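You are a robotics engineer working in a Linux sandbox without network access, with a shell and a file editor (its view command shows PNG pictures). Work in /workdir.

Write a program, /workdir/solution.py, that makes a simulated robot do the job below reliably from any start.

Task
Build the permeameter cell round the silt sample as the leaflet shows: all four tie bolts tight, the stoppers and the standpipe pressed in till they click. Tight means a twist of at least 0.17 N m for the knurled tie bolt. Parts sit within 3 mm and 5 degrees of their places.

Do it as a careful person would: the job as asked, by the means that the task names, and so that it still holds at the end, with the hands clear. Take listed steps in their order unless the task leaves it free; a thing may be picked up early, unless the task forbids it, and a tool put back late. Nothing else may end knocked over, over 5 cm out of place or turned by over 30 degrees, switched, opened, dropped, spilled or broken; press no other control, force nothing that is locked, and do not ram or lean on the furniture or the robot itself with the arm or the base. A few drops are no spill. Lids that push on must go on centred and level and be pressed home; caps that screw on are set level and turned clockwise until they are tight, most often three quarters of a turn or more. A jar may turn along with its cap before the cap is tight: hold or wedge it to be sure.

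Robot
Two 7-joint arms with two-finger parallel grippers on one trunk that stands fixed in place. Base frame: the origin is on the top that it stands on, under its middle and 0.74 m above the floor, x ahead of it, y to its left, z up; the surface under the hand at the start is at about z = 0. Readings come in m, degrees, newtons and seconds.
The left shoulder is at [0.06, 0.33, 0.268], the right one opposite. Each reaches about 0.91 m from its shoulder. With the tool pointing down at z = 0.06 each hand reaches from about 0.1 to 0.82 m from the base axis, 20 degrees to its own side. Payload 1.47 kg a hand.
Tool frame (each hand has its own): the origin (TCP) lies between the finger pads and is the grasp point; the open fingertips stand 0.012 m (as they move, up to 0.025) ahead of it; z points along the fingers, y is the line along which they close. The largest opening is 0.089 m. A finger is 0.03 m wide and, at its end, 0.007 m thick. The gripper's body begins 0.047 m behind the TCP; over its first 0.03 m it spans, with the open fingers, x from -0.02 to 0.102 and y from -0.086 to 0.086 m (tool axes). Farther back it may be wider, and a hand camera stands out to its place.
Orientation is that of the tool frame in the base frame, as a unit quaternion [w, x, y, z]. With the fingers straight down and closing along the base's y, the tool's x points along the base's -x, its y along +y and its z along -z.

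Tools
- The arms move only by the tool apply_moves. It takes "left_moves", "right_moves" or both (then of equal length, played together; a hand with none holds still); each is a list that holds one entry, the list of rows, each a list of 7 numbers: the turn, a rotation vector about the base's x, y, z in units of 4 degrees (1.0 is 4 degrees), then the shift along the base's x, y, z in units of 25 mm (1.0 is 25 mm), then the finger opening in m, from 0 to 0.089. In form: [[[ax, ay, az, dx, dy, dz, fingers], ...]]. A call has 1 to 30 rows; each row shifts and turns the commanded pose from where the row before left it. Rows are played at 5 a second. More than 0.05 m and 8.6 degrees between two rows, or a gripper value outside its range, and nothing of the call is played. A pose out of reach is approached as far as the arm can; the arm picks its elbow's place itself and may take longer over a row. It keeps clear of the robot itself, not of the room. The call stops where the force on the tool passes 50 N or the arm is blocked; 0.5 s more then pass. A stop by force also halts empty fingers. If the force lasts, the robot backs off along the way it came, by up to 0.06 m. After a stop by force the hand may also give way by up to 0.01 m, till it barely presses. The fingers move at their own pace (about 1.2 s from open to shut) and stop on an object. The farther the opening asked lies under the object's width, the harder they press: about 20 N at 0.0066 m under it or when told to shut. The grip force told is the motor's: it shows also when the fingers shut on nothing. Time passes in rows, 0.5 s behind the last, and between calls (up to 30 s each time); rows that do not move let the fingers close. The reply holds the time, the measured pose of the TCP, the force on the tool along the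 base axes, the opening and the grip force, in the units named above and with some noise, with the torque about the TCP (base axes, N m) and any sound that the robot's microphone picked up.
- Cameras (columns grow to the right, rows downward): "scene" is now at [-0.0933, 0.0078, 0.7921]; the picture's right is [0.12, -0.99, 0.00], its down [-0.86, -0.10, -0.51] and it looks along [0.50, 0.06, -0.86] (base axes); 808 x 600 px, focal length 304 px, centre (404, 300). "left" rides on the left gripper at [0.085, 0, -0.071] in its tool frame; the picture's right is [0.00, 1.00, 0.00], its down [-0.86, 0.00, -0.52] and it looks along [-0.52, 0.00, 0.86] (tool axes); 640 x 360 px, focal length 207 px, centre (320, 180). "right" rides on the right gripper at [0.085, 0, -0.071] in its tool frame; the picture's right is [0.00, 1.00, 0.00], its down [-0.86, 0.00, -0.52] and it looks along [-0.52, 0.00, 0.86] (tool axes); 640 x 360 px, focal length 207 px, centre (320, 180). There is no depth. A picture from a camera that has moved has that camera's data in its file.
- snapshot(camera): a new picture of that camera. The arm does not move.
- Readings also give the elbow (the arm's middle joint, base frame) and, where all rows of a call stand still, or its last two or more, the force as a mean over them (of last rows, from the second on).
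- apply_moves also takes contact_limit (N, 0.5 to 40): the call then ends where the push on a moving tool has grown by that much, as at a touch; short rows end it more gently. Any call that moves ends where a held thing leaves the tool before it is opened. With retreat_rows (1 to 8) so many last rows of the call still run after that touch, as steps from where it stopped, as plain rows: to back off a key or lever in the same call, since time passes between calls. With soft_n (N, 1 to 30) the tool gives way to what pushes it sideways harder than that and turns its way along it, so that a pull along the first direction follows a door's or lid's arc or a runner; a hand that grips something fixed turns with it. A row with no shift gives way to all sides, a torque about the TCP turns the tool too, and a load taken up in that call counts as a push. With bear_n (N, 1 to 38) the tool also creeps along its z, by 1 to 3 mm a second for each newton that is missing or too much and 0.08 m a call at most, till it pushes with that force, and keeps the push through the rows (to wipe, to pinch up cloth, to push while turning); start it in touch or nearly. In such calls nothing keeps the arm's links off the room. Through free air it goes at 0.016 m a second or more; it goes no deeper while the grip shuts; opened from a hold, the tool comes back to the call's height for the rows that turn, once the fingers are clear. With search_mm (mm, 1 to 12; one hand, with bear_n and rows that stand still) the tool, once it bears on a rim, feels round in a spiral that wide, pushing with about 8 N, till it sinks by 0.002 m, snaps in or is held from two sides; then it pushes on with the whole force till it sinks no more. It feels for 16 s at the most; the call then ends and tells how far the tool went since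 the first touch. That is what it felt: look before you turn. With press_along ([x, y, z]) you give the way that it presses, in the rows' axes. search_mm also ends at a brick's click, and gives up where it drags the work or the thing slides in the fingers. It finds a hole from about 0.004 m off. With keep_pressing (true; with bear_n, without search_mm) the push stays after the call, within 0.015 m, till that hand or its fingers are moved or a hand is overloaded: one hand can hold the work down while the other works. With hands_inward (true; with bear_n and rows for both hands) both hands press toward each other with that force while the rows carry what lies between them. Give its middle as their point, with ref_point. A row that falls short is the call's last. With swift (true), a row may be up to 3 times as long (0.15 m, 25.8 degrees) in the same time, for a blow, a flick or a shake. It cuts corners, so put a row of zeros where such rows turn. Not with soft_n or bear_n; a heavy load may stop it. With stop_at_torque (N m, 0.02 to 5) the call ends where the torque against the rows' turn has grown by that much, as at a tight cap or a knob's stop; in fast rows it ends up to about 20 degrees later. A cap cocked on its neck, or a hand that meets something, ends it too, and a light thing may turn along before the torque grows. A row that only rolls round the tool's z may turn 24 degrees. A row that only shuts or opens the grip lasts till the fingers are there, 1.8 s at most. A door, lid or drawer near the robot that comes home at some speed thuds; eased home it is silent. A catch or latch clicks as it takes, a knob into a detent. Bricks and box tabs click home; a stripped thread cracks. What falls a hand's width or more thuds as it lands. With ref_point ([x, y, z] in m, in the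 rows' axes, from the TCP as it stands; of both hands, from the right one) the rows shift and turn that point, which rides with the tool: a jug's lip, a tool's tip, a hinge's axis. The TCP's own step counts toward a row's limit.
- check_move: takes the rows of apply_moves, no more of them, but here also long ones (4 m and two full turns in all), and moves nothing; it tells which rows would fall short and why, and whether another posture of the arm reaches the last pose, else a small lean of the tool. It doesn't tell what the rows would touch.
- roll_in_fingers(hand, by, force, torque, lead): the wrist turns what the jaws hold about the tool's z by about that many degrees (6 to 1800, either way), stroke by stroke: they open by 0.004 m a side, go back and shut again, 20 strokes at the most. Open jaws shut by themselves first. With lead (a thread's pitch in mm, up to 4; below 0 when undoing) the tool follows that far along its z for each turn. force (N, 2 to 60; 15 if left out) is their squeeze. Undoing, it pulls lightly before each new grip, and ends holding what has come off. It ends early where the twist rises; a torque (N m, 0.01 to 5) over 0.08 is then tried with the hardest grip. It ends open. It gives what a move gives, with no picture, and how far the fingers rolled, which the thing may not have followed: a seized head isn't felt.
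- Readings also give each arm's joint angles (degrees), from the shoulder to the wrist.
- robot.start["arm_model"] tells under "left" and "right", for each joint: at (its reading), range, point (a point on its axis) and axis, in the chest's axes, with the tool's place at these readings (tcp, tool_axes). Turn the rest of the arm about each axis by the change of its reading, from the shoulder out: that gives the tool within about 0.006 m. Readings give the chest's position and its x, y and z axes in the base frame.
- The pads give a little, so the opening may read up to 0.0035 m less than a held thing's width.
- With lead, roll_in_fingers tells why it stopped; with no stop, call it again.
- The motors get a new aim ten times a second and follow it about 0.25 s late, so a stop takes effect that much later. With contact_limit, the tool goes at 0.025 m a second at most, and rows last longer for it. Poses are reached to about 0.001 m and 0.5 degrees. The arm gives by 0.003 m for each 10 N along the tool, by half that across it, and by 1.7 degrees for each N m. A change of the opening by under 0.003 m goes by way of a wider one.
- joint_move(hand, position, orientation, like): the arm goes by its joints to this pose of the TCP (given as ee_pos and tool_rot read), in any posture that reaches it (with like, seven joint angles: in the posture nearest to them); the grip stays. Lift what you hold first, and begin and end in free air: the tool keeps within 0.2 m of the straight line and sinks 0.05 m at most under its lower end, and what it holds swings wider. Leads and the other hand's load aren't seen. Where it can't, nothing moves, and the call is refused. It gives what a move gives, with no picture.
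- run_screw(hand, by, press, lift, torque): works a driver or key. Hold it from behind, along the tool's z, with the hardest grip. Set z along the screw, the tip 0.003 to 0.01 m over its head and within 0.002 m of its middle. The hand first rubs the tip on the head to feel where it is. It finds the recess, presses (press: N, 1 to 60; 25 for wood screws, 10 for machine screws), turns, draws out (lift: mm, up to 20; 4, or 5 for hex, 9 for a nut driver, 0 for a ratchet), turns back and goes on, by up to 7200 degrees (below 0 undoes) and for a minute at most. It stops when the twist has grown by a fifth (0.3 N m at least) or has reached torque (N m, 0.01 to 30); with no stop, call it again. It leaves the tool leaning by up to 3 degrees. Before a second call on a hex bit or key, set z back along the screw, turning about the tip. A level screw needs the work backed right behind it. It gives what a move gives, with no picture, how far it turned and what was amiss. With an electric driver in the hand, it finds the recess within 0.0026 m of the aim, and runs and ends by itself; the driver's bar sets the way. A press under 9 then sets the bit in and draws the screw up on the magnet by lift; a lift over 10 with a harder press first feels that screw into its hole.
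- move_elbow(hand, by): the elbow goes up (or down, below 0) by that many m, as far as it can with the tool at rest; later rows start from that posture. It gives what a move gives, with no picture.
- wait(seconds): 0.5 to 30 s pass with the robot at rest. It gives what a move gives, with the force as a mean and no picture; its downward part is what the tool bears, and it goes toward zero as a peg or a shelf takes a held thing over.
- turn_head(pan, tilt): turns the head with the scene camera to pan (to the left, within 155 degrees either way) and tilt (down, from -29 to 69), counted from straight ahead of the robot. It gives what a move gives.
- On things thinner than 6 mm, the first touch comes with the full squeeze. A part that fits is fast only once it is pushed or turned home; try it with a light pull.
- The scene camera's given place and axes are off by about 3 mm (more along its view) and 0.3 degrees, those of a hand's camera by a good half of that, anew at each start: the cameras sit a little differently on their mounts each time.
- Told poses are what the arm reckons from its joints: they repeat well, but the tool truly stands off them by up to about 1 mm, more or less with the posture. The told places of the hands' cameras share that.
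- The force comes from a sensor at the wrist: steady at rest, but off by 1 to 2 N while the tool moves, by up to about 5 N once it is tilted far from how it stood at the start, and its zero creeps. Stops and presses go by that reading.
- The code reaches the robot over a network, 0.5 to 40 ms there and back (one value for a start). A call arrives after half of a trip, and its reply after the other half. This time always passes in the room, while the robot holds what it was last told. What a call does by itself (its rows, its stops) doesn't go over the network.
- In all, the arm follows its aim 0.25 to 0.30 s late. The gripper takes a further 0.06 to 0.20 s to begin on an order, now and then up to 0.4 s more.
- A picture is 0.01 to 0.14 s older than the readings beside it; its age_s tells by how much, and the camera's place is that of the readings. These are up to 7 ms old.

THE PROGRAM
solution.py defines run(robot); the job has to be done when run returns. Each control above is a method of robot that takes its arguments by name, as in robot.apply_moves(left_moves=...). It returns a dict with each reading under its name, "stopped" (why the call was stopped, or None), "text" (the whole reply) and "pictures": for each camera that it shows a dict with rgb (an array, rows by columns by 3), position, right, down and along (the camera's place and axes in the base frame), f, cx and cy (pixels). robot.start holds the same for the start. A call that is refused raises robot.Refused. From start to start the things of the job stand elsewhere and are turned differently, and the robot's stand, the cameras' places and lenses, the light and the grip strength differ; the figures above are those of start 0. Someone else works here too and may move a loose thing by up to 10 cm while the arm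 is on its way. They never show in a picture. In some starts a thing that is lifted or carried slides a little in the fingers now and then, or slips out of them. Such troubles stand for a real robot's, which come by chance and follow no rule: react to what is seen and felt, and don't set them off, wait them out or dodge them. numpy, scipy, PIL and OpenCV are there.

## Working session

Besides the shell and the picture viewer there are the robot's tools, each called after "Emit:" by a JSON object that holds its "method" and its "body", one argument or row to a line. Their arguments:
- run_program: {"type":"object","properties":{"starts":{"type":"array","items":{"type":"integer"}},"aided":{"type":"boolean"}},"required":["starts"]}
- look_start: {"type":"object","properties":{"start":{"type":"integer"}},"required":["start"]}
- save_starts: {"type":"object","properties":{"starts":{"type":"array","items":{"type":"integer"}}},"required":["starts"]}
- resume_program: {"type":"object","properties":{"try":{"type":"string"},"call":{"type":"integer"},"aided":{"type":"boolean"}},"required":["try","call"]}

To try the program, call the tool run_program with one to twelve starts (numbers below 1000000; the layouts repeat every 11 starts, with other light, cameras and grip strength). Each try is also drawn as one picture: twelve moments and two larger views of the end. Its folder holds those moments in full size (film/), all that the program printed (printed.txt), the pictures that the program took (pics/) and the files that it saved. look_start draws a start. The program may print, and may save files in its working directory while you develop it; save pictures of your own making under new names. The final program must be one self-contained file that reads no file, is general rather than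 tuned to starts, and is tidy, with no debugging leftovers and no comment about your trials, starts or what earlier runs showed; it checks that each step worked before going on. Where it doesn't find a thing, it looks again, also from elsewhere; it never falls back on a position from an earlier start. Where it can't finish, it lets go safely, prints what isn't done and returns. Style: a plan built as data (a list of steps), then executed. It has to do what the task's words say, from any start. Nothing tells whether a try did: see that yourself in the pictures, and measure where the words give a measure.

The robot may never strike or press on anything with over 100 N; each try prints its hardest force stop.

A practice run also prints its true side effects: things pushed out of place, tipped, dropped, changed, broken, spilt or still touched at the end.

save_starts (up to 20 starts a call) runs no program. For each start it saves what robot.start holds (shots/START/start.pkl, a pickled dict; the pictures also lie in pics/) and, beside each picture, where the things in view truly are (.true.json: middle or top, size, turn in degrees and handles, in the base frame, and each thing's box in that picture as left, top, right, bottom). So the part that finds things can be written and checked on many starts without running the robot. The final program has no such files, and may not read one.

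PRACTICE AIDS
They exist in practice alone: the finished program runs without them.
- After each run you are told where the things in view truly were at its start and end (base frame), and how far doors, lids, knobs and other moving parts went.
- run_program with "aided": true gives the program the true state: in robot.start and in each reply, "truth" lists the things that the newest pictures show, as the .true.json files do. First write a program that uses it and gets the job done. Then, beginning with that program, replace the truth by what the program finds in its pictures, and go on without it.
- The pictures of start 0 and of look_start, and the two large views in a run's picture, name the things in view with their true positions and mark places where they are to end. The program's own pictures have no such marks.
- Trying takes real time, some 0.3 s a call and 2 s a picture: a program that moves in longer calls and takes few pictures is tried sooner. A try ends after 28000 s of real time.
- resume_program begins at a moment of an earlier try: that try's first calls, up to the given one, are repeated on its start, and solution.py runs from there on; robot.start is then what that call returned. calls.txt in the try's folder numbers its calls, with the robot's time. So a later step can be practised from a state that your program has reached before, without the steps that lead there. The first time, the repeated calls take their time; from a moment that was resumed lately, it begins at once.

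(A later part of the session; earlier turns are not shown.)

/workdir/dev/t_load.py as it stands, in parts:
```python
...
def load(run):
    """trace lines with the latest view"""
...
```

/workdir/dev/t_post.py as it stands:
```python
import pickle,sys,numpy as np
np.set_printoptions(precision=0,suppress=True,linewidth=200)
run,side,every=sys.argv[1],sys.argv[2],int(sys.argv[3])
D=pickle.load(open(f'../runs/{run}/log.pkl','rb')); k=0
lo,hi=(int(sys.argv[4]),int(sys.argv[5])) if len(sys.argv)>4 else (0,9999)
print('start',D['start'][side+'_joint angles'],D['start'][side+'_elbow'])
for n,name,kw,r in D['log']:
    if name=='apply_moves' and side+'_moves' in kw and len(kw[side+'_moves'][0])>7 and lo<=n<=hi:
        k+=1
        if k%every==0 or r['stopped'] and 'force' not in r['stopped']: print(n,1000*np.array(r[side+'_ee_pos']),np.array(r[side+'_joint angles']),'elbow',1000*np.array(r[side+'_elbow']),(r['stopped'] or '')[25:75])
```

```bash
cd /workdir/dev; python3 t_post.py 019_start30 left 1 225 312 | cut -c1-130; echo; python3 t_post.py 019_start31 left 3 225 400 | cut -c1-130; sed -n 425,436p ../runs/019_start30/trace.txt | cut -c1-200; python3 - <<'E'
import pickle,numpy as np
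D=pickle.load(open('../runs/019_start30/log.pkl','rb'))
m=D['start']['arm_model']['left']
for k,v in m.items(): print(k,np.round(v,3).tolist())
E
```

```text
start [49.2, -32.1, -28.6, 133.1, -15.2, 76.2, -151.9] [0.0029, 0.435, 0.541]
251 [487. 348.  92.] [  4.   5.  -6. 136.   1.  40.   5.] elbow [136. 331. 556.] 
258 [ 402. -116.  192.] [33. 21. 23. 98. -9. 63. 66.] elbow [174. 232. 525.] 
267 [350. 189. 217.] [ 18. -29.   7. 146.   4.  63.  23.] elbow [-32. 354. 550.] 
274 [ 468. -138.  328.] [ 37.  34.  21.  54. -12.  93.  39.] elbow [213. 190. 482.] 
278 [ 468. -139.  189.] [ 34.  33.  20.  80. -12.  69.  41.] elbow [215. 202. 487.] and): the force on the tool changed by as much
280 [ 467. -138.  187.] [  14.   42.   51.   79.  -33.   74. -136.] elbow [264. 236. 464.] 
281 [ 467. -138.  187.] [  14.   43.   53.   79.  -34.   75. -147.] elbow [266. 237. 462.] 
282 [ 467. -139.  185.] [  13.   44.   54.   79.  -35.   75. -147.] elbow [269. 238. 459.] 
283 [ 468. -138.  185.] [  13.   43.   53.   79.  -35.   75. -148.] elbow [268. 238. 460.] 
284 [ 467. -139.  184.] [  14.   43.   53.   79.  -34.   75. -148.] elbow [267. 237. 460.] 
288 [351. 242. 217.] [-26. -41.  37. 147.  25.  70.  -6.] elbow [-71. 230. 516.] 
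296 [432. -30. 327.] [-17.  19.  73.  91. -18.  83.  35.] elbow [180. 314. 540.] 
299 [433. -30. 188.] [-15.  24.  67. 109. -25.  63.  39.] elbow [207. 320. 527.] and): the force on the tool changed by as much as
301 [432. -28. 188.] [ -24.   55.   92.  106.  -56.   82. -129.] elbow [300. 377. 437.] 
302 [432. -30. 186.] [ -23.   58.   93.  106.  -59.   84. -146.] elbow [309. 379. 424.] 
303 [432. -29. 185.] [ -23.   58.   93.  106.  -59.   84. -148.] elbow [309. 379. 424.] 
304 [432. -29. 185.] [ -23.   59.   93.  105.  -59.   85. -148.] elbow [309. 377. 424.] 
305 [432. -30. 185.] [ -23.   59.   93.  106.  -59.   84. -148.] elbow [309. 379. 423.] 
309 [385. 156. 218.] [-80.  43. 120. 135. -38.  74. -36.] elbow [136. 502. 499.] and): the arm was blocked (forearm on something o
311 [385. 159. 238.] [-81.  44. 123. 133. -37.  77. -34.] elbow [132. 503. 499.] nd): the arm was blocked (forearm on something ou

start [39.9, -21.4, -17.3, 124.1, -6.4, 76.5, -154.9] [0.024, 0.3808, 0.559]
236 [395.   2. 189.] [ 24.   3.  21. 121.  -1.  57.  23.] elbow [110. 287. 558.] and): the force on the tool changed by as much as
240 [394.   3. 185.] [  20.    2.   25.  122.   -1.   56. -148.] elbow [109. 289. 559.] 
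246 [349. 178. 217.] [ -5. -32.  29. 144.  17.  65.  13.] elbow [-53. 294. 541.] 
262 [ 429. -105.  188.] [  -6.   50.   79.   93.  -50.   79. -132.] elbow [294. 301. 449.] 
263 [ 426. -106.  189.] [  -5.   50.   79.   93.  -50.   80. -135.] elbow [295. 298. 448.] and): the arm was blocked (upper arm on
269 [ 432. -105.  186.] [  -6.   52.   80.   92.  -52.   81. -148.] elbow [301. 301. 440.] 
275 [364. 162. 217.] [-100.   33.  136.  140.  -25.   67.   41.] elbow [ 73. 464. 533.] 
287 [366. -85. 189.] [-96. -13. 147. 110.   8.  60.  55.] elbow [ 99. 226. 544.] and): the force on the tool changed by as much as
291 [365. -84. 185.] [-100.  -12.  152.  111.    7.   59. -147.] elbow [103. 229. 544.] 
297 [349. 285. 217.] [-139.   40.  152.  150.  -19.   68.   34.] elbow [-40. 450. 521.] 
312 [457. -17. 188.] [-111.  -15.  149.  108.    9.   60. -147.] elbow [127. 229. 540.] 
315 [458. -19. 184.] [-112.  -15.  151.  108.    8.   59. -147.] elbow [129. 228. 539.] 
322 [393.   3. 183.] [ -96.   -3.  140.  122.    2.   56. -123.] elbow [ 99. 280. 559.] 
329 [364. -84. 184.] [ -90.  -14.  140.  111.   10.   59. -138.] elbow [ 92. 222. 543.] 
334 [457. -19. 183.] [-102.  -17.  140.  108.   12.   60. -139.] elbow [120. 216. 537.] 
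340 [ 428. -106.  182.] [-101.  -25.  145.   96.   16.   64. -142.] elbow [121. 174. 514.] 
344 [458. -18. 212.] [ -98.  -16.  135.  104.   13.   64. -115.] elbow [114. 218. 539.] 
359 [422. 144. 100.] [-85.  -1. 113. 140.   1.  40.  34.] elbow [106. 303. 561.] 
385 [418. -28. 216.] [-87. -12. 128. 110.  10.  64.  75.] elbow [ 96. 235. 548.] 
393 [421. 239. 226.] [-104.   34.  127.  135.  -29.   69.   48.] elbow [ 68. 474. 528.] and): the arm was blocked (forearm on some
395 [422. 255. 212.] [-107.   33.  126.  137.  -29.   67.   44.] elbow [ 61. 469. 531.] nd): the arm was blocked (forearm on somet
400 [422. 265. 133.] [-103.   27.  114.  144.  -32.   52.   42.] elbow [ 81. 450. 539.] 
   # STEP start bolt 1
280 t415 l apply 21  [467.1, -137.6, 187.0, 336.5, -0.1, 0.1] F [0.1, -0.1, 0.3] Tz 0.01 w 31.6 g 0.0 
281 t423 l apply 29  [466.9, -137.9, 187.2, 325.4, -0.1, 0.0] F [0.3, -0.1, 0.3] Tz 0.01 w 31.6 g 0.1 
282 t430 l apply 29  [467.3, -138.6, 185.0, 324.8, -0.0, -0.1] F [0.2, -0.2, 0.2] Tz 0.0 w 31.6 g 0.0 
283 t438 l apply 29  [467.5, -138.3, 185.1, 324.0, 0.0, -0.0] F [-0.1, 0.0, 0.1] Tz 0.0 w 31.6 g 0.0 
284 t446 l apply 29  [466.8, -138.6, 184.2, 324.5, 0.1, 0.1] F [0.1, 0.0, 0.3] Tz 0.0 w 31.6 g 0.1 
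285 t449 l apply 6  [466.8, -138.6, 212.8, 324.5, 0.0, 0.1] F [0.1, -0.2, 0.2] Tz -0.01 w 3.1 g 0.0 
286 t450 l apply 4 {'contact_limit': 2.5} [467.7, -138.6, 199.3, 324.5, 0.0, 0.1] F [0.2, 0.3, 0.8] Tz 0.0 w 2.8 g 0.1 stopped in row 4 (left hand): the force on the tool changed by as much
287 t451 l apply 1  [467.0, -138.4, 211.5, 324.5, 0.0, 0.1] F [-0.1, 0.0, 0.2] Tz 0.0 w 3.1 g 0.0 
   # probed tie bolt True 0.0
   # STEP put in bolt 2
288 t459 l apply 30  [350.8, 241.9, 216.7, 180.1, 0.1, 0.3] F [0.1, 0.0, 0.2] Tz 0.0 w 37.2 g 0.1 
at [49.21, -32.07, -28.57, 133.13, -15.15, 76.19, -151.9]
range [[-175.0, 175.0], [-116.0, 118.0], [-175.0, 175.0], [-3.0, 181.0], [-175.0, 175.0], [-95.0, 178.0], [-175.0, 175.0]]
point [[0.06, 0.33, 0.0], [0.06, 0.33, 0.0], [-0.042, 0.448, 0.248], [0.003, 0.435, 0.273], [0.322, 0.287, 0.264], [0.322, 0.287, 0.264], [0.388, 0.251, 0.166]]
axis [[0.0, 0.0, -1.0], [0.757, 0.653, 0.0], [0.347, -0.402, -0.847], [0.4, 0.881, -0.254], [-0.856, 0.458, 0.239], [0.472, 0.882, -0.0], [0.0, -0.0, 1.0]]Traceback (most recent call last):
  File "<stdin>", line 4, in <module>
    return _wrapfunc(a, 'round', decimals=decimals, out=out)
    return _wrapit(obj, method, *args, **kwds)
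    result = getattr(arr, method)(*args, **kwds)
numpy._core._exceptions._UFuncOutputCastingError: Cannot cast ufunc 'multiply' output from dtype('float64') to dtype('bool') with casting rule 'same_kind'
```

```bash
cd /workdir; grep -h "263 t" runs/019_start31/trace.txt | cut -c1-330; for r in runs/020_*; do echo == $r; cat $r/printed.txt | cut -c1-170; done
```

```text
263 t439 l apply 28  [426.1, -106.2, 189.4, 324.8, 0.2, -0.2] F [-0.2, 0.1, 0.0] Tz 0.03 w 31.6 g 0.0 the left upper arm leant on something, up to 66 N| hardest press of base, trunk or arm so far: 66 N| stops so far: 1| stopped in row 28 (left hand): the arm was blocked (upper arm on somet
== runs/020_start30
porous stone 18 [ 587. -299.   11.] 0
rubber gasket 100 [ 500. -319.   18.] 23
sample ring 18 [ 435. -249.   37.] 11
porous stone 18 [ 551. -317.   17.] 19
cell spring 70 [ 440. -302.   21.] 90
cell collar 18 [ 331. -184.   22.] 180
== runs/020_start33
porous stone the fingers did not get the porous stone
rubber gasket 100 [ 540. -249.   11.] 9
sample ring 70 [ 448. -295.   32.] 0
porous stone the fingers met something on their way round the porous stone
cell spring 18 [ 429. -251.   21.] 90
cell collar 70 [ 394. -259.   32.] 90
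== runs/020_start35
porous stone 18 [ 562. -218.   13.] 19
rubber gasket 100 [ 528. -300.   13.] 14
sample ring 70 [ 467. -175.   27.] 90
porous stone 70 [ 572. -355.   11.] 0
cell spring 18 [ 435. -358.   21.] 0
cell collar 100 [ 473. -114.   43.] 0
== runs/020_start36
porous stone 18 [ 563. -100.   14.] 11
rubber gasket 18 [472.  18.  28.] 31
sample ring 70 [ 474. -121.   31.] 90
porous stone 100 [417. -19.   7.] 180
cell spring 18 [616. -32.  17.] 0
cell collar 100 [461.  70.  47.] 0
== runs/020_start38
porous stone the right hand did not arrive (out of reach)
rubber gasket 70 [495.  35.  13.] 167
sample ring 18 [445.  61.  34.] 16
porous stone 100 [495. 115.  34.] 18
cell spring 100 [466. 178.  40.] 81
cell collar 18 [365. -37.  26.] 0
== runs/020_start39
porous stone 18 [530. -15.  19.] 41
rubber gasket 18 [513. -96.  13.] 22
sample ring 18 [331.  -1.  27.] 90
porous stone 70 [ 552. -146.   11.] 0
cell spring 18 [ 457. -139.   21.] 0
cell collar 18 [ 391. -148.   26.] 0
== runs/020_start40
porous stone 18 [ 497. -146.    7.] 0
rubber gasket 100 [ 525. -133.   11.] 163
sample ring 18 [ 427. -189.   36.] 23
porous stone 100 [ 540. -295.   11.] 0
cell spring the cell spring is not where it was
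cell collar 18 [ 328. -198.   40.] 91
== runs/020_start42
porous stone 18 [ 468. -104.   19.] 42
rubber gasket 18 [ 480. -113.   20.] 40
sample ring 18 [ 419. -184.   35.] 18
porous stone 18 [ 506. -223.   16.] 15
cell spring 70 [ 423. -253.   21.] 0
cell collar 70 [ 328. -136.   28.] 90
```

```bash
cd /workdir; grep -n "J after" -A14 runs/020_start33/trace.txt | cut -c1-260; grep -n "J after" -A4 runs/020_start38/trace.txt | cut -c1-260; for r in runs/019_*; do echo $r; grep -h "left the tool\|slipped" $r/trace.txt | cut -c1-300; done
```

```text
68:   # J after 111.8 [42.9 32.9  7.2 75.6 -3.9 71.7 -5.2] [203.9 187.  486.1] [-0.06  0.    0.24  0.   -0.18  0.16]
69-38 t117 l apply 21  [480.1, 240.6, 330.1, 180.1, 0.1, 0.1] F [-0.1, 0.1, 0.1] Tz 0.0 w 88.8 g 0.1 
70-39 t121 r apply 17  [592.0, -290.1, 84.5, 187.6, 0.0, -0.0] F [-0.1, 0.0, -0.3] Tz -0.01 w 55.9 g 0.1 
71-40 snap right pic 13
72-   # close look porous stone 0.71 [ 590.82 -289.65    4.      0.  ] 0.9 (array([ 591.62, -290.06,   29.94, -172.5 ,    0.  ,    0.  ]), 0.0)
73-41 t122 r apply 1  [591.5, -289.1, 48.5, 187.6, 0.0, -0.0] F [0.1, -0.5, -0.2] Tz 0.0 w 55.9 g 0.0 
74-42 t123 r apply 1  [591.0, -289.6, 48.3, 187.6, 0.0, -0.0] F [0.0, 0.0, 0.0] Tz -0.01 w 55.9 g 0.2 
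75-43 t124 r apply 4 {'contact_limit': 4} [591.0, -290.3, 29.7, 187.6, 0.0, -0.0] F [0.1, 0.1, -0.1] Tz 0.0 w 55.9 g 0.0 
76-44 t125 r apply 1  [591.0, -290.3, 29.6, 187.6, 0.0, -0.0] F [-0.2, 0.1, -0.1] Tz 0.0 w 38.9 g 0.1 
77-45 t127 r apply 1  [591.0, -290.3, 29.6, 187.6, 0.0, -0.0] F [-0.1, 0.2, 0.2] Tz -0.01 w 55.9 g 0.0 
78-46 t128 r apply 2  [590.6, -290.2, 49.9, 187.6, 0.0, -0.0] F [0.1, 0.2, 0.0] Tz -0.01 w 55.9 g 0.0 
79-47 t133 r apply 17  [536.4, -286.3, 88.0, 265.2, 0.1, -0.1] F [-0.1, 0.1, 0.0] Tz 0.0 w 18.9 g 0.1 
80-48 snap right pic 14
81-   # close look rubber gasket 0.7 [ 513.07 -283.74   12.      0.  ] 1.1 (array([ 537.08, -286.09,   33.41,  -94.64,    0.  ,    0.  ]), np.float64(0.14882780063241466))
82-49 t133 r apply 1  [535.9, -286.0, 50.0, 265.2, 0.0, -0.0] F [0.0, -0.2, 0.4] Tz -0.01 w 18.9 g 0.0 
68:   # J after 114.3 [ 26.7   0.6   0.5 120.2  -0.3  59.1   0.4] [108.9 305.  560.9] [-0.06  0.06  0.    0.    0.01 -0.17]
69-38 t119 l apply 21  [479.5, 497.7, 330.3, 180.0, 0.0, -0.1] F [-0.3, -0.2, -0.2] Tz -0.01 w 88.8 g 0.0 
70-39 t124 r apply 17  [577.7, -27.6, 85.4, 187.6, -0.0, 0.1] F [0.1, 0.2, -0.2] Tz -0.01 w 56.1 g 0.1 
71-40 snap right pic 13
72-   # close look porous stone 0.75 [577.33 -27.96   4.     0.  ] 0.2 (array([ 577.43,  -27.77,   29.94, -172.5 ,    0.  ,    0.  ]), 0.0)
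runs/019_start22
runs/019_start23
118 t195 r apply 17  [452.0, -270.8, 150.7, 187.7, -0.5, -0.0] F [-0.7, 0.9, 1.3] Tz 0.02 w 32.9 g 0.4 heard: thud| stopped in row 8 (right hand): the held thing left the tool; the comma
   # TROUBLE the right hand did not arrive (stopped in row 8 (right hand): the held thing left the tool; the commanded pose is now the measured one)
   # TROUBLE the cell spring slipped out of the fingers
runs/019_start29
36 t87 r apply 16  [469.4, -104.5, 109.8, 225.6, 0.1, -0.2] F [0.4, 2.7, -0.3] Tz 0.01 w 38.5 g 0.0 stopped in row 11 (right hand): the held thing left the tool; the comm
   # TROUBLE the right hand did not arrive (stopped in row 11 (right hand): the held thing left the tool; the commanded pose is now the measured one)
179 t270 r apply 17  [354.5, -293.3, 191.1, 187.9, 0.1, 0.0] F [0.6, 0.9, 0.0] Tz 0.0 w 50.4 g 0.0 stopped in row 8 (right hand): the held thing left the tool; the comma
   # TROUBLE the right hand did not arrive (stopped in row 8 (right hand): the held thing left the tool; the commanded pose is now the measured one)
runs/019_start30
runs/019_start31
runs/019_start32
runs/019_start33
37 t90 r apply 17  [481.5, -91.6, 110.6, 120.8, -0.4, -0.0] F [-0.4, 0.2, -0.2] Tz 0.0 w 39.2 g 0.1 stopped in row 14 (right hand): the held thing left the tool; the comm
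   # TROUBLE the right hand did not arrive (stopped in row 14 (right hand): the held thing left the tool; the commanded pose is now the measured one)
runs/019_start34
runs/019_start35
runs/019_start36
runs/019_start37
runs/019_start38
```

```bash
cd /workdir; sed -n 73,80p runs/020_start38/trace.txt | cut -c1-260; python3 - <<'E'
import pickle,numpy as np
for run,lo,hi in (('020_start33',20,75),('020_start38',20,60)):
    D=pickle.load(open(f'runs/{run}/log.pkl','rb'))
    for n,name,kw,r in D['log']:
        if lo<=n<=hi and name=='snapshot':
            print(run,n,[(np.round(1000*np.array(t['centre'])).tolist(),t['tilt']) for t in r['truth'] if 'stone' in t['name']])
E
grep -n "met something\|not where" -B12 runs/020_start40/trace.txt | head -5; grep -n "spring" runs/020_start40/trace.txt | cut -c1-200
```

```text
41 t125 r apply 1  [577.4, -28.8, 47.9, 187.6, -0.0, 0.2] F [0.1, 0.2, 0.1] Tz -0.01 w 56.1 g 0.1 
42 t126 r apply 1  [577.1, -27.2, 48.1, 187.6, -0.0, 0.1] F [0.1, 0.1, 0.1] Tz 0.0 w 56.1 g 0.1 
43 t126 r apply 1  [577.2, -27.4, 47.9, 187.6, -0.0, 0.1] F [0.2, 0.0, 0.2] Tz 0.0 w 56.1 g 0.1 
44 t128 r apply 4 {'contact_limit': 4} [577.7, -28.1, 30.4, 187.6, -0.0, 0.1] F [0.2, 0.0, -0.2] Tz 0.0 w 56.1 g 0.1 
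45 t129 r apply 1  [577.6, -28.2, 30.2, 187.6, -0.0, 0.1] F [0.0, 0.0, 0.2] Tz 0.01 w 43.5 g 16.1 
46 snap right pic 14
   # taken [  0.19  -0.   -26.2   -0.01   0.     0.11] 43.5 shown -0.4
47 t130 r apply 3  [577.1, -28.2, 55.7, 187.6, -0.0, 0.1] F [0.0, 0.0, -0.4] Tz 0.01 w 43.5 g 16.0 
020_start33 21 [([592.0, -291.0, 11.0], 0), ([584.0, -395.0, 11.0], 0)]
020_start33 24 [([592.0, -291.0, 11.0], 0), ([584.0, -395.0, 11.0], 0)]
020_start33 26 [([592.0, -291.0, 11.0], 0), ([584.0, -395.0, 11.0], 0)]
020_start33 28 [([592.0, -291.0, 11.0], 0), ([584.0, -395.0, 11.0], 0)]
020_start33 40 [([592.0, -291.0, 11.0], 0), ([584.0, -395.0, 11.0], 0)]
020_start33 48 [([565.0, -343.0, 11.0], 0), ([584.0, -395.0, 11.0], 0)]
020_start33 52 [([565.0, -343.0, 11.0], 0), ([584.0, -395.0, 11.0], 0)]
020_start33 58 [([565.0, -343.0, 11.0], 0), ([584.0, -395.0, 11.0], 0)]
020_start33 60 [([565.0, -343.0, 11.0], 0), ([584.0, -395.0, 11.0], 0)]
020_start33 62 [([565.0, -343.0, 11.0], 0), ([584.0, -395.0, 11.0], 0)]
020_start33 64 [([565.0, -343.0, 11.0], 0), ([584.0, -395.0, 11.0], 0)]
020_start33 66 [([565.0, -343.0, 11.0], 0), ([584.0, -395.0, 11.0], 0)]
020_start33 68 [([565.0, -343.0, 11.0], 0), ([584.0, -395.0, 11.0], 0)]
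020_start33 70 [([565.0, -343.0, 11.0], 0), ([584.0, -395.0, 11.0], 0)]
020_start33 74 [([565.0, -343.0, 11.0], 0), ([584.0, -395.0, 11.0], 0)]
020_start38 21 [([577.0, -27.0, 11.0], 0), ([578.0, -131.0, 11.0], 0)]
020_start38 24 [([577.0, -27.0, 11.0], 0), ([578.0, -131.0, 11.0], 0)]
020_start38 26 [([577.0, -27.0, 11.0], 0), ([578.0, -131.0, 11.0], 0)]
020_start38 28 [([577.0, -27.0, 11.0], 0), ([578.0, -131.0, 11.0], 0)]
020_start38 40 [([577.0, -27.0, 11.0], 0), ([578.0, -131.0, 11.0], 0)]
020_start38 46 [([577.0, -28.0, 11.0], 0), ([578.0, -131.0, 11.0], 0)]
020_start38 54 [([495.0, 115.0, 34.0], 18), ([578.0, -131.0, 11.0], 0)]
020_start38 58 [([495.0, 115.0, 34.0], 18), ([578.0, -131.0, 11.0], 0)]
48:   #    found cell spring 0.81 [ 421.   -377.12] 0.4
180:   # close look cell spring 0.01 [ 421.27 -378.13    4.      0.  ] 1.0 (array([ 421.  , -377.12,   36.41, -172.5 ,    0.  ,    0.  ]), 0.0)
187:   # pinned cell spring [ 405.21 -393.04    9.69    0.      0.      0.  ] 0.15 0.15 1.0
```

```bash
cd /workdir; sed -n 81,88p runs/020_start38/trace.txt | cut -c1-330; cat dev/t_load.py dev/t_bundle.py dev/geo.py | head -110; python3 - <<'E'
import json,glob
for f in ['start0/pics/000_scene.true.json']:
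    pass
E
ls shots | head -30; python3 -c "
import json;d=json.load(open('/workdir/shots/0/pics/000_scene.true.json'));print(type(d));
for t in (d if isinstance(d,list) else d['things']): print(t)" | cut -c1-260
```

```text
48 t133 r apply 10  [475.2, 167.1, 125.2, 187.5, -0.2, 0.1] F [0.0, -0.1, 0.0] Tz -0.01 w 55.5 g 0.1 
49 t135 r apply 5  [475.4, 167.2, 126.1, 187.5, -0.0, 0.1] F [0.1, 0.1, 0.1] Tz -0.01 w 55.5 g 0.2 
   # DROPPED porous stone 70 7 10 [526.26  69.57]
50 t136 r apply 4  [475.3, 166.9, 187.4, 187.5, 0.0, -0.0] F [0.0, 0.1, 0.0] Tz -0.01 w 88.8 g 0.0 
51 t139 r apply 12  [601.0, 114.7, 199.6, 180.9, 0.1, -0.2] F [0.1, -0.3, -0.3] Tz -0.01 w 88.8 g 0.1 right hand out of reach, approached as far as the arm can: row 9 (row | the right upper arm leant on something, up to 4 N
52 t140 r apply 2  [599.0, 113.3, 208.6, 180.9, 0.1, -0.2] F [0.1, -0.2, 0.2] Tz 0.01 w 88.8 g 0.1 right hand out of reach, approached as far as the arm can: row 2 (row 
53 t146 r apply 20  [522.7, -28.5, 88.4, 270.2, 0.0, -0.2] F [-0.1, 0.1, 0.1] Tz -0.01 w 18.9 g 0.0 
54 snap right pic 15
from t_bundle import *
import re
PARTS={p.name:p for p in (STONE,GASKET,RING,SPRING,COLLAR,HEAD,BUSH,BOLT,STOPPER,PIPE,BASE)}
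def nums(s): return np.array([float(x) for x in re.findall(r'-?\d+\.?\d*(?:e-?\d+)?',s.replace('float64',''))])
def load(run):
    """trace lines with the latest view"""
    T=open(f'../runs/{run}/trace.txt').read().split('\n'); V={}
    D=pickle.load(open(f'../runs/{run}/log.pkl','rb')); truth={n:r.get('truth') for n,_,_,r in D['log']}
    for side in ('left','right'):
        m=[l for l in T if 'calibrated '+side in l]
        for v in views(run,side):
            if m: v.set_mount(nums(m[-1])[:6])
            v.truth=truth[v.n]; v.side=side; V[v.n]=v
    v=None
    for l in T:
        if ' snap ' in l: v=V.get(int(l.split()[0]))
        if l.strip().startswith('#'): yield l.strip()[2:],v
import pickle,sys
exec(open('p1_vision.py').read()+open('p2_arm.py').read())
np.set_printoptions(precision=2,suppress=True,linewidth=160)
def views(run,side):
    D=pickle.load(open(f'../runs/{run}/log.pkl','rb')); out=[]; last=D['start']
    for n,name,kw,r in D['log']:
        if name!='snapshot': last=r
        elif kw['camera']==side:
            P=pose_at(*1000*np.array(last[side+'_ee_pos'])); P[:3,:3]=Rotation.from_quat(np.roll(last[side+'_tool_rot'],-1)).as_matrix()*[-1,1,-1]
            v=View(r['pictures'][side],blocks=[f.moved(P) for f in fingers(1000*last[side+'_gripper_width'])]); v.hand=P; v.n=n; out.append(v)
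    return out
if __name__=='__main__':
  base=pose_at(403.9,-74.8,0,85)
  for side,V,m0 in (('left',views('013_start4','left')[:3],[.13,-.75,-5.18,.31,0,0]),('right',views('013_start4','right')[:3],[.6,.7,.77,.14,0,0])):
    obs=[]
    for v in V: obs.append((v,BASE,base,[],'b'))
    if side=='left':
        W=views('014_start4','left'); head=pose_at(403.8,-75.7,130.5,85)
        obs.append((W[0],HEAD,pose_at(584.7,193.3,4,90),[],'t'))
        for i in (1,2,7,8,13,14): obs.append((W[i],BASE,base,HEAD.body(head)+HEAD.body(head@pose_at(z=14))*(i==1),'b'))
        for i in (2,4,5,7,8,10,11,13,14,16,17): obs.append((W[i],HEAD,head,[],'h'))
    else:
        W=views('013_start4','right')
        for i in (4,5,7,8,10,11): obs.append((W[i],BASE,base,[solid(0,90,29).moved(base)],'b'))
    M=[]
    for v,part,p,bl,k in obs:
        v.set_mount(np.array(m0)); f=fit(v,part,p,(5,5,5,5,0,0),bl,windows=(4,3,2,1.5)); m=match_outline(v,part,f.pose,1.5,bl); M.append(m)
        f2=fit(v,part,p,(5,5,0,5,0,0),bl,windows=(4,3,2,1.5))
        print(side,k,v.n,numbers_of(v.hand)[2:4].round(),numbers_of(f.pose)[:4],round(f.match,2),'fixed z',numbers_of(f2.pose)[[0,1,3]],round(f2.match,2))
    f0=V[0].focal
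    for usef in (0,1):
        def res(x):
            P={'b':pose_at(x[7],x[8],0,x[9]),'h':pose_at(*x[10:14]),'t':pose_at(x[14],x[15],4,x[16])}; out=[]
            for (v,part,p,bl,k),m in zip(obs,M):
                v.set_mount(x[:6]); v.focal=f0*(1+usef*x[6]/100); out.append(misses(v,P[k],m)*m[3])
            return np.concatenate(out+[0.01*(x-x0)])
        x0=np.r_[m0,0,403.9,-74.8,85,403.8,-75.7,130.5,85,584.7,193.3,90]
        r=least_squares(res,x0,loss='soft_l1',f_scale=0.4); print(usef,r.x,round(r.cost,1),len(r.fun))
import json,numpy as np,cv2
from PIL import Image
class Cam:
        if isinstance(path,dict): d=path; s.rgb=d['rgb']
        else:
            d=json.load(open(path+'.json')); s.rgb=np.array(Image.open(path+'.png').convert('RGB'))
        s.d=dict(d,rgb=s.rgb)
        s.p=np.array(d['position']); s.R=np.array([d['right'],d['down'],d['along']]); s.f=d['f']; s.c=np.array([d['cx'],d['cy']])
    def ray(s,u,v): 
        r=s.R.T@np.array([(u-s.c[0])/s.f,(v-s.c[1])/s.f,1]); return r/np.linalg.norm(r)
    def onz(s,u,v,z):
        r=s.ray(u,v); return s.p+r*(z-s.p[2])/r[2]
    def proj(s,P):
        q=(np.asarray(P)-s.p)@s.R.T; return q[...,:2]/q[...,2:]*s.f+s.c
    def ortho(s,o,ex,ey,w,h,res):
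        u=(np.arange(int(w/res))+.5)*res-w/2; v=(np.arange(int(h/res))+.5)*res-h/2
        P=np.array(o)+u[None,:,None]*np.array(ex)+v[:,None,None]*np.array(ey)
        uv=(s.proj(P)-0.5).astype(np.float32)
        return cv2.remap(s.rgb,uv[...,0],uv[...,1],cv2.INTER_CUBIC)
def tri(obs):
    A=np.zeros((3,3));b=np.zeros(3)
    for c,u,v in obs:
        r=c.ray(u,v);M=np.eye(3)-np.outer(r,r);A+=M;b+=M@c.p
    return np.linalg.solve(A,b)
def sheet(paths,out,cols=2,scale=1,crop=None):
    ims=[Image.open(p) if isinstance(p,str) else Image.fromarray(p) for p in paths]
    if crop: ims=[m.crop(crop) for m in ims]
    w=int(max(m.width for m in ims)*scale);h=int(max(m.height for m in ims)*scale)
    W=Image.new('RGB',(w*cols,h*((len(ims)+cols-1)//cols)))
    for i,m in enumerate(ims): W.paste(m.resize((int(m.width*scale),int(m.height*scale)),Image.LANCZOS),((i%cols)*w,(i//cols)*h))
    W.save(out)
def grid(img,res,step=0.01,w=None,h=None,label=None):
    img=np.ascontiguousarray(img); H,W=img.shape[:2]
    for k in range(-30,31):
        x=int(round(W/2+k*step/res)); y=int(round(H/2+k*step/res))
        c=(255,255,0) if k==0 else (0,255,0)
        ov=img.copy(); cv2.line(ov,(x,0),(x,H),c,1); cv2.line(ov,(0,y),(W,y),c,1)
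        img=cv2.addWeighted(ov,0.3,img,0.7,0)
    if label: cv2.putText(img,label,(5,15),0,0.5,(255,255,255),1)
    return img
def axes(yaw):
    a=np.radians(yaw); return np.array([np.cos(a),np.sin(a),0]),np.array([np.sin(a),-np.cos(a),0])
0
1
10
2
3
4
5
6
7
8
9
<class 'dict'>
{'name': 'permeameter base', 'centre': [0.477, -0.078, 0.017], 'size': [0.172, 0.116, 0.033], 'yaw': 107.0, 'tilt': 0, 'foot_top_z': [0.0, 0.033], 'box': [426, 256, 485, 295]}
{'name': 'porous stone', 'centre': [0.592, -0.291, 0.011], 'size': [0.044, 0.044, 0.013], 'yaw': 85.0, 'tilt': 0, 'foot_top_z': [0.004, 0.017], 'box': [511, 247, 526, 259]}
{'name': 'rubber gasket', 'centre': [0.514, -0.285, 0.015], 'size': [0.058, 0.058, 0.005], 'yaw': 85.0, 'tilt': 0, 'foot_top_z': [0.012, 0.017], 'box': [509, 263, 528, 278]}
{'name': 'sample ring', 'centre': [0.433, -0.278, 0.032], 'size': [0.054, 0.054, 0.056], 'yaw': 85.0, 'tilt': 0, 'foot_top_z': [0.004, 0.06], 'box': [508, 277, 533, 302]}
{'name': 'porous stone', 'centre': [0.584, -0.395, 0.011], 'size': [0.044, 0.044, 0.013], 'yaw': 85.0, 'tilt': 0, 'foot_top_z': [0.004, 0.017], 'box': [543, 252, 559, 264]}
{'name': 'rubber gasket', 'centre': [0.506, -0.389, 0.015], 'size': [0.058, 0.058, 0.005], 'yaw': 85.0, 'tilt': 0, 'foot_top_z': [0.012, 0.017], 'box': [543, 269, 562, 285]}
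{'name': 'cell spring', 'centre': [0.424, -0.382, 0.021], 'size': [0.034, 0.034, 0.034], 'yaw': 85.0, 'tilt': 0, 'foot_top_z': [0.004, 0.038], 'box': [547, 290, 563, 305]}
{'name': 'cell collar', 'centre': [0.351, -0.324, 0.026], 'size': [0.058, 0.058, 0.044], 'yaw': 85.0, 'tilt': 0, 'foot_top_z': [0.004, 0.048], 'box': [525, 304, 552, 329]}
{'name': 'cell head plate', 'centre': [0.583, 0.177, 0.023], 'size': [0.116, 0.092, 0.037], 'yaw': 90.0, 'tilt': 0, 'foot_top_z': [0.004, 0.041], 'box': [358, 229, 397, 255]}
{'name': 'bolt bush', 'centre': [0.493, 0.096, 0.013], 'size': [0.019, 0.019, 0.013], 'yaw': 90.0, 'tilt': 0, 'foot_top_z': [0.006, 0.019]}
{'name': 'bolt bush', 'centre': [0.493, 0.15, 0.013], 'size': [0.019, 0.019, 0.013], 'yaw': 90.0, 'tilt': 0, 'foot_top_z': [0.006, 0.019], 'box': [379, 260, 385, 267]}
{'name': 'bolt bush', 'centre': [0.493, 0.204, 0.013], 'size': [0.019, 0.019, 0.013], 'yaw': 90.0, 'tilt': 0, 'foot_top_z': [0.006, 0.019], 'box': [362, 259, 368, 265]}
{'name': 'bolt bush', 'centre': [0.493, 0.258, 0.013], 'size': [0.019, 0.019, 0.013], 'yaw': 90.0, 'tilt': 0, 'foot_top_z': [0.006, 0.019]}
{'name': 'knurled tie bolt', 'centre': [0.359, 0.097, 0.078], 'size': [0.025, 0.025, 0.148], 'yaw': 90.0, 'tilt': 0, 'foot_top_z': [0.004, 0.152], 'box': [386, 271, 396, 301]}
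{'name': 'knurled tie bolt', 'centre': [0.359, 0.151, 0.078], 'size': [0.025, 0.025, 0.148], 'yaw': 90.0, 'tilt': 0, 'foot_top_z': [0.004, 0.152], 'box': [366, 269, 376, 300]}
{'name': 'knurled tie bolt', 'centre': [0.359, 0.205, 0.078], 'size': [0.025, 0.025, 0.148], 'yaw': 90.0, 'tilt': 0, 'foot_top_z': [0.004, 0.152], 'box': [345, 267, 358, 298]}
```

```bash
cd /workdir; ls runs/019_start31/film | head -20; python3 - <<'E'
import pickle
D=pickle.load(open('runs/019_start31/log.pkl','rb'))
for n,name,kw,r in D['log']:
    if n in (263,393): print(r['text'][-900:])
D=pickle.load(open('runs/020_start38/log.pkl','rb'))
for n,name,kw,r in D['log']:
    if n in (51,): print(r['text'][-1200:])
E
grep -l "leant" runs/01[6-9]*/trace.txt runs/02*/trace.txt; grep -h "leant" runs/01[6-9]*/trace.txt runs/02*/trace.txt | sed -E 's/F \[.*g [0-9.]+//' | cut -c1-200 | head -40
```

```text
00_0s.png
01_24s.png
02_84s.png
03_113s.png
04_151s.png
05_190s.png
06_269s.png
07_335s.png
08_416s.png
09_523s.png
10_745s.png
11_871s.png
pper_width: 0.0316
left_gripper_force: 0.0
left_joint angles: [-4.8, 50.1, 78.9, 92.7, -50.0, 79.9, -135.0]
left_elbow: [0.2948, 0.2977, 0.4481]
right_ee_pos: [0.48, -0.3819, 0.3299]
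right_tool_rot: [0.003, 1.0, -0.001, -0.001]
right_force: [0.4, 0.0, 0.3]
right_wrist_torque: [0.0, 0.07, 0.02]
right_gripper_width: 0.0699
right_gripper_force: 0.0
right_joint angles: [16.6, -11.6, -21.0, 111.6, -4.5, 79.4, -3.1]
right_elbow: [0.055, -0.351, 0.565]
left joints allow a turn about the tool's z of: [50.0, -330.0]
the left upper arm leant on something, up to 66 N
chest position: [-0.0, -0.0, 0.2679]
chest axes: [[1.0, 0.0, 0.0001], [0.0, 1.0, 0.0001], [-0.0001, -0.0001, 1.0]]
head pan, tilt: [-12.4, 46.6]
hardest press of base, trunk or arm so far: 66 N
stops so far: 1
stopped in row 28 (left hand): the arm was blocked (upper arm on something outside); the commanded pose is now the measured one
01]
left_gripper_width: 0.0241
left_gripper_force: 0.2
left_joint angles: [-103.8, 34.1, 126.6, 135.0, -28.9, 69.2, 48.3]
left_elbow: [0.0679, 0.4741, 0.528]
right_ee_pos: [0.4802, -0.3816, 0.33]
right_tool_rot: [0.003, 1.0, -0.001, -0.001]
right_force: [0.6, -0.7, 0.0]
right_wrist_torque: [0.09, 0.11, 0.03]
right_gripper_width: 0.0699
right_gripper_force: 0.0
right_joint angles: [16.4, -11.6, -20.8, 111.7, -4.4, 79.4, -3.1]
right_elbow: [0.055, -0.351, 0.565]
left joints allow a turn about the tool's z of: [260.0, -140.0]
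the left forearm leant on something, up to 110 N
chest position: [-0.0, -0.0, 0.2679]
chest axes: [[1.0, 0.0, 0.0], [0.0, 1.0, 0.0], [0.0, 0.0, 1.0]]
head pan, tilt: [-12.4, 46.6]
hardest press of base, trunk or arm so far: 108 N
stops so far: 2
stopped in row 11 (left hand): the arm was blocked (forearm on something outside); the commanded pose is now the measured one
time_s: 139.0
left_ee_pos: [0.4795, 0.4975, 0.3301]
left_tool_rot: [0.0, 1.0, 0.0, 0.001]
left_force: [0.0, 0.1, 0.0]
left_wrist_torque: [-0.03, 0.0, 0.01]
left_gripper_width: 0.0888
left_gripper_force: 0.1
left_joint angles: [8.6, -6.3, -28.6, 106.2, -3.0, 79.2, -19.2]
left_elbow: [0.0771, 0.3529, 0.5639]
right_ee_pos: [0.601, 0.1147, 0.1996]
right_tool_rot: [-0.001, 1.0, 0.008, 0.002]
right_force: [0.1, -0.3, -0.3]
right_wrist_torque: [0.04, 0.0, -0.01]
right_gripper_width: 0.0888
right_gripper_force: 0.1
right_joint angles: [42.3, 66.9, -18.5, 18.1, 17.0, 95.6, 35.7]
right_elbow: [0.285, -0.1481, 0.3372]
right hand out of reach, approached as far as the arm can: row 9 (row 9: the arm is stretched; short by 0.006 m and 0.0 degrees)
right joints allow a turn about the tool's z of: [140.0, -210.0]
the right upper arm leant on something, up to 4 N
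chest position: [0.0001, 0.0001, 0.2682]
chest axes: [[1.0, 0.0, 0.0], [0.0, 1.0, 0.0], [0.0, 0.0, 1.0]]
head pan, tilt: [14.0, 60.2]
runs/018_start27/trace.txt
runs/019_start22/trace.txt
runs/019_start23/trace.txt
runs/019_start30/trace.txt
runs/019_start31/trace.txt
runs/019_start34/trace.txt
runs/019_start35/trace.txt
runs/019_start38/trace.txt
runs/020_start38/trace.txt
331 t604 l apply 24 {'stop_at_torque': 0.12} [498.5, 216.9, 188.2, 53.5, -0.1, 0.2]  the left upper arm leant on something, up to 9 N
350 t704 l apply 28 {'stop_at_torque': 0.12} [499.9, 215.6, 183.6, 45.4, 0.2, 0.1]  the left upper arm leant on something, up to 26 N
351 t711 l apply 29 {'stop_at_torque': 0.12} [499.4, 216.1, 181.9, 41.5, -0.1, -0.0]  the left upper arm leant on something, up to 25 N
262 t431 l apply 19  [517.1, -104.2, 357.6, 187.1, -0.1, -0.1]  left hand out of reach, approached as far as the arm can: row 15 (row | the left upper arm leant on something, up to 17 N
263 t431 l apply 2  [517.2, -104.0, 358.7, 187.1, -0.3, -0.0]  left hand out of reach, approached as far as the arm can: row 1 (row 1| the left upper arm leant on something, up to 15 N
264 t432 l apply 7  [517.2, -104.0, 358.7, 187.1, -0.3, -0.0]  left hand out of reach, approached as far as the arm can: row 3 (row 3| the left upper arm leant on something, up to 9 N
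265 t433 l apply 2  [516.2, -104.2, 359.6, 187.1, -0.3, -0.0]  left hand out of reach, approached as far as the arm can: row 1 (row 1| the left upper arm leant on something, up to 9 N
266 t434 l apply 7  [516.7, -104.6, 357.6, 187.1, -0.2, -0.0]  left hand out of reach, approached as far as the arm can: row 3 (row 3| the left upper arm leant on something, up to 8 N
267 t435 l apply 2  [516.5, -104.7, 358.3, 187.1, -0.2, -0.1]  left hand out of reach, approached as far as the arm can: row 1 (row 1| the left upper arm leant on something, up to 4 N
268 t436 l apply 7  [516.7, -104.6, 357.9, 187.1, -0.1, -0.1]  left hand out of reach, approached as far as the arm can: row 3 (row 3| the left upper arm leant on something, up to 7 N
198 t373 r apply 17  [272.5, -205.1, 212.6, 135.2, -0.4, -0.2]  the right upper arm leant on something, up to 30 N| stops so far: 1| stopped in row 12 (right hand): the arm was blocked (upper arm on s
301 t484 l apply 21  [431.9, -27.6, 187.6, 330.7, 0.0, -0.0]  the left upper arm leant on something, up to 4 N
302 t492 l apply 28  [432.0, -29.9, 185.9, 311.5, -0.2, -0.2]  the left upper arm leant on something, up to 6 N
303 t499 l apply 29  [431.8, -29.4, 185.0, 310.3, -0.2, -0.1]  the left upper arm leant on something, up to 6 N
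304 t507 l apply 29  [431.7, -29.3, 185.2, 310.2, 0.3, -0.1]  the left upper arm leant on something, up to 6 N
305 t515 l apply 29  [432.0, -29.6, 184.6, 310.1, -0.1, -0.2]  the left upper arm leant on something, up to 10 N
306 t517 l apply 6  [432.1, -29.9, 213.4, 310.1, 0.0, -0.0]  the left upper arm leant on something, up to 5 N
307 t518 l apply 4 {'contact_limit': 2.5} [432.5, -29.6, 199.5, 310.1, 0.0, -0.0]  the left upper arm leant on something, up to 4 N| stopped in row 4 (left hand): the force on the tool changed by as m
309 t524 l apply 30  [385.3, 156.4, 218.5, 83.7, -0.0, -0.3]  the left forearm leant on something, up to 50 N| hardest press of base, trunk or arm so far: 39 N| stops so far: 1| stopped in row 21 (lef
310 t525 l apply 2  [385.7, 157.4, 237.8, 83.7, -0.0, -0.3]  the left forearm leant on something, up to 15 N| hardest press of base, trunk or arm so far: 39 N| stops so far: 1
311 t527 l apply 17  [385.2, 158.7, 238.3, 85.5, 0.1, -0.4]  the left forearm leant on something, up to 29 N| hardest press of base, trunk or arm so far: 39 N| stops so far: 2| stopped in row 4 (left 
312 t528 l apply 2  [384.9, 158.9, 258.4, 85.5, -0.1, -0.4]  the left forearm leant on something, up to 15 N| hardest press of base, trunk or arm so far: 39 N| stops so far: 2
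313 t530 l apply 16  [383.5, 161.7, 257.2, 88.1, 0.2, -0.5]  the left forearm leant on something, up to 34 N| hardest press of base, trunk or arm so far: 39 N| stops so far: 3| stopped in row 4 (left 
315 t533 l apply 16  [379.1, 178.5, 269.3, 100.7, 0.3, -0.5]  the left forearm leant on something, up to 38 N| hardest press of base, trunk or arm so far: 39 N| stops so far: 4| stopped in row 6 (left
316 t534 l apply 2  [378.9, 178.9, 288.3, 100.7, 0.4, -0.5]  the left forearm leant on something, up to 11 N| hardest press of base, trunk or arm so far: 39 N| stops so far: 4
317 t536 l apply 14  [377.9, 182.2, 287.3, 103.5, 0.4, -0.6]  the left forearm leant on something, up to 39 N| hardest press of base, trunk or arm so far: 39 N| stops so far: 5| stopped in row 4 (left
262 t430 l apply 21  [428.7, -105.0, 188.3, 327.7, -0.3, -0.3]  the left upper arm leant on something, up to 45 N| hardest press of base, trunk or arm so far: 44 N
263 t439 l apply 28  [426.1, -106.2, 189.4, 324.8, 0.2, -0.2]  the left upper arm leant on something, up to 66 N| hardest press of base, trunk or arm so far: 66 N| stops so far: 1| stopped in row 28 (
264 t440 l apply 1  [425.6, -106.7, 189.0, 325.6, 0.2, -0.3]  the left upper arm leant on something, up to 20 N| hardest press of base, trunk or arm so far: 66 N| stops so far: 1
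265 t441 l apply 2  [425.0, -107.0, 208.7, 325.6, 0.3, -0.2]  the left upper arm leant on something, up to 19 N| hardest press of base, trunk or arm so far: 66 N| stops so far: 1
266 t443 l apply 7  [430.3, -105.9, 216.0, 0.6, -0.1, -0.2]  the left upper arm leant on something, up to 11 N| hardest press of base, trunk or arm so far: 66 N| stops so far: 1
268 t452 l apply 27  [430.0, -105.8, 186.9, 316.5, -0.1, 0.0]  the left upper arm leant on something, up to 21 N| hardest press of base, trunk or arm so far: 66 N| stops so far: 1
269 t459 l apply 29  [431.5, -105.1, 186.5, 312.0, -0.2, 0.1]  the left upper arm leant on something, up to 20 N| hardest press of base, trunk or arm so far: 66 N| stops so far: 1
270 t467 l apply 29  [429.2, -105.3, 184.6, 312.1, -0.2, -0.3]  the left upper arm leant on something, up to 18 N| hardest press of base, trunk or arm so far: 66 N| stops so far: 1
271 t474 l apply 29  [429.6, -105.6, 182.6, 311.5, -0.1, 0.0]  the left upper arm leant on something, up to 13 N| hardest press of base, trunk or arm so far: 66 N| stops so far: 1
272 t477 l apply 6  [429.1, -106.6, 213.6, 311.7, -0.1, 0.0]  the left upper arm leant on something, up to 11 N| hardest press of base, trunk or arm so far: 66 N| stops so far: 1
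275 t487 l apply 30  [364.4, 162.4, 217.1, 170.6, -0.1, 0.0]  the left upper arm leant on something, up to 5 N| hardest press of base, trunk or arm so far: 66 N| stops so far: 1
393 t843 l apply 14  [420.6, 239.2, 225.8, 189.4, -0.1, -0.5]  the left forearm leant on something, up to 110 N| hardest press of base, trunk or arm so far: 108 N| stops so far: 2| stopped in row 11 (
395 t847 l apply 8  [421.8, 254.9, 212.3, 187.8, 0.2, -0.1]  the left forearm leant on something, up to 40 N| hardest press of base, trunk or arm so far: 108 N| stops so far: 3| stopped in row 5 (left
277 t477 l apply 30  [372.3, 239.4, 217.5, 153.7, 0.1, 0.2]  the left forearm leant on something, up to 23 N| stops so far: 1| stopped in row 28 (left hand): the arm was blocked (forearm on somethi
```

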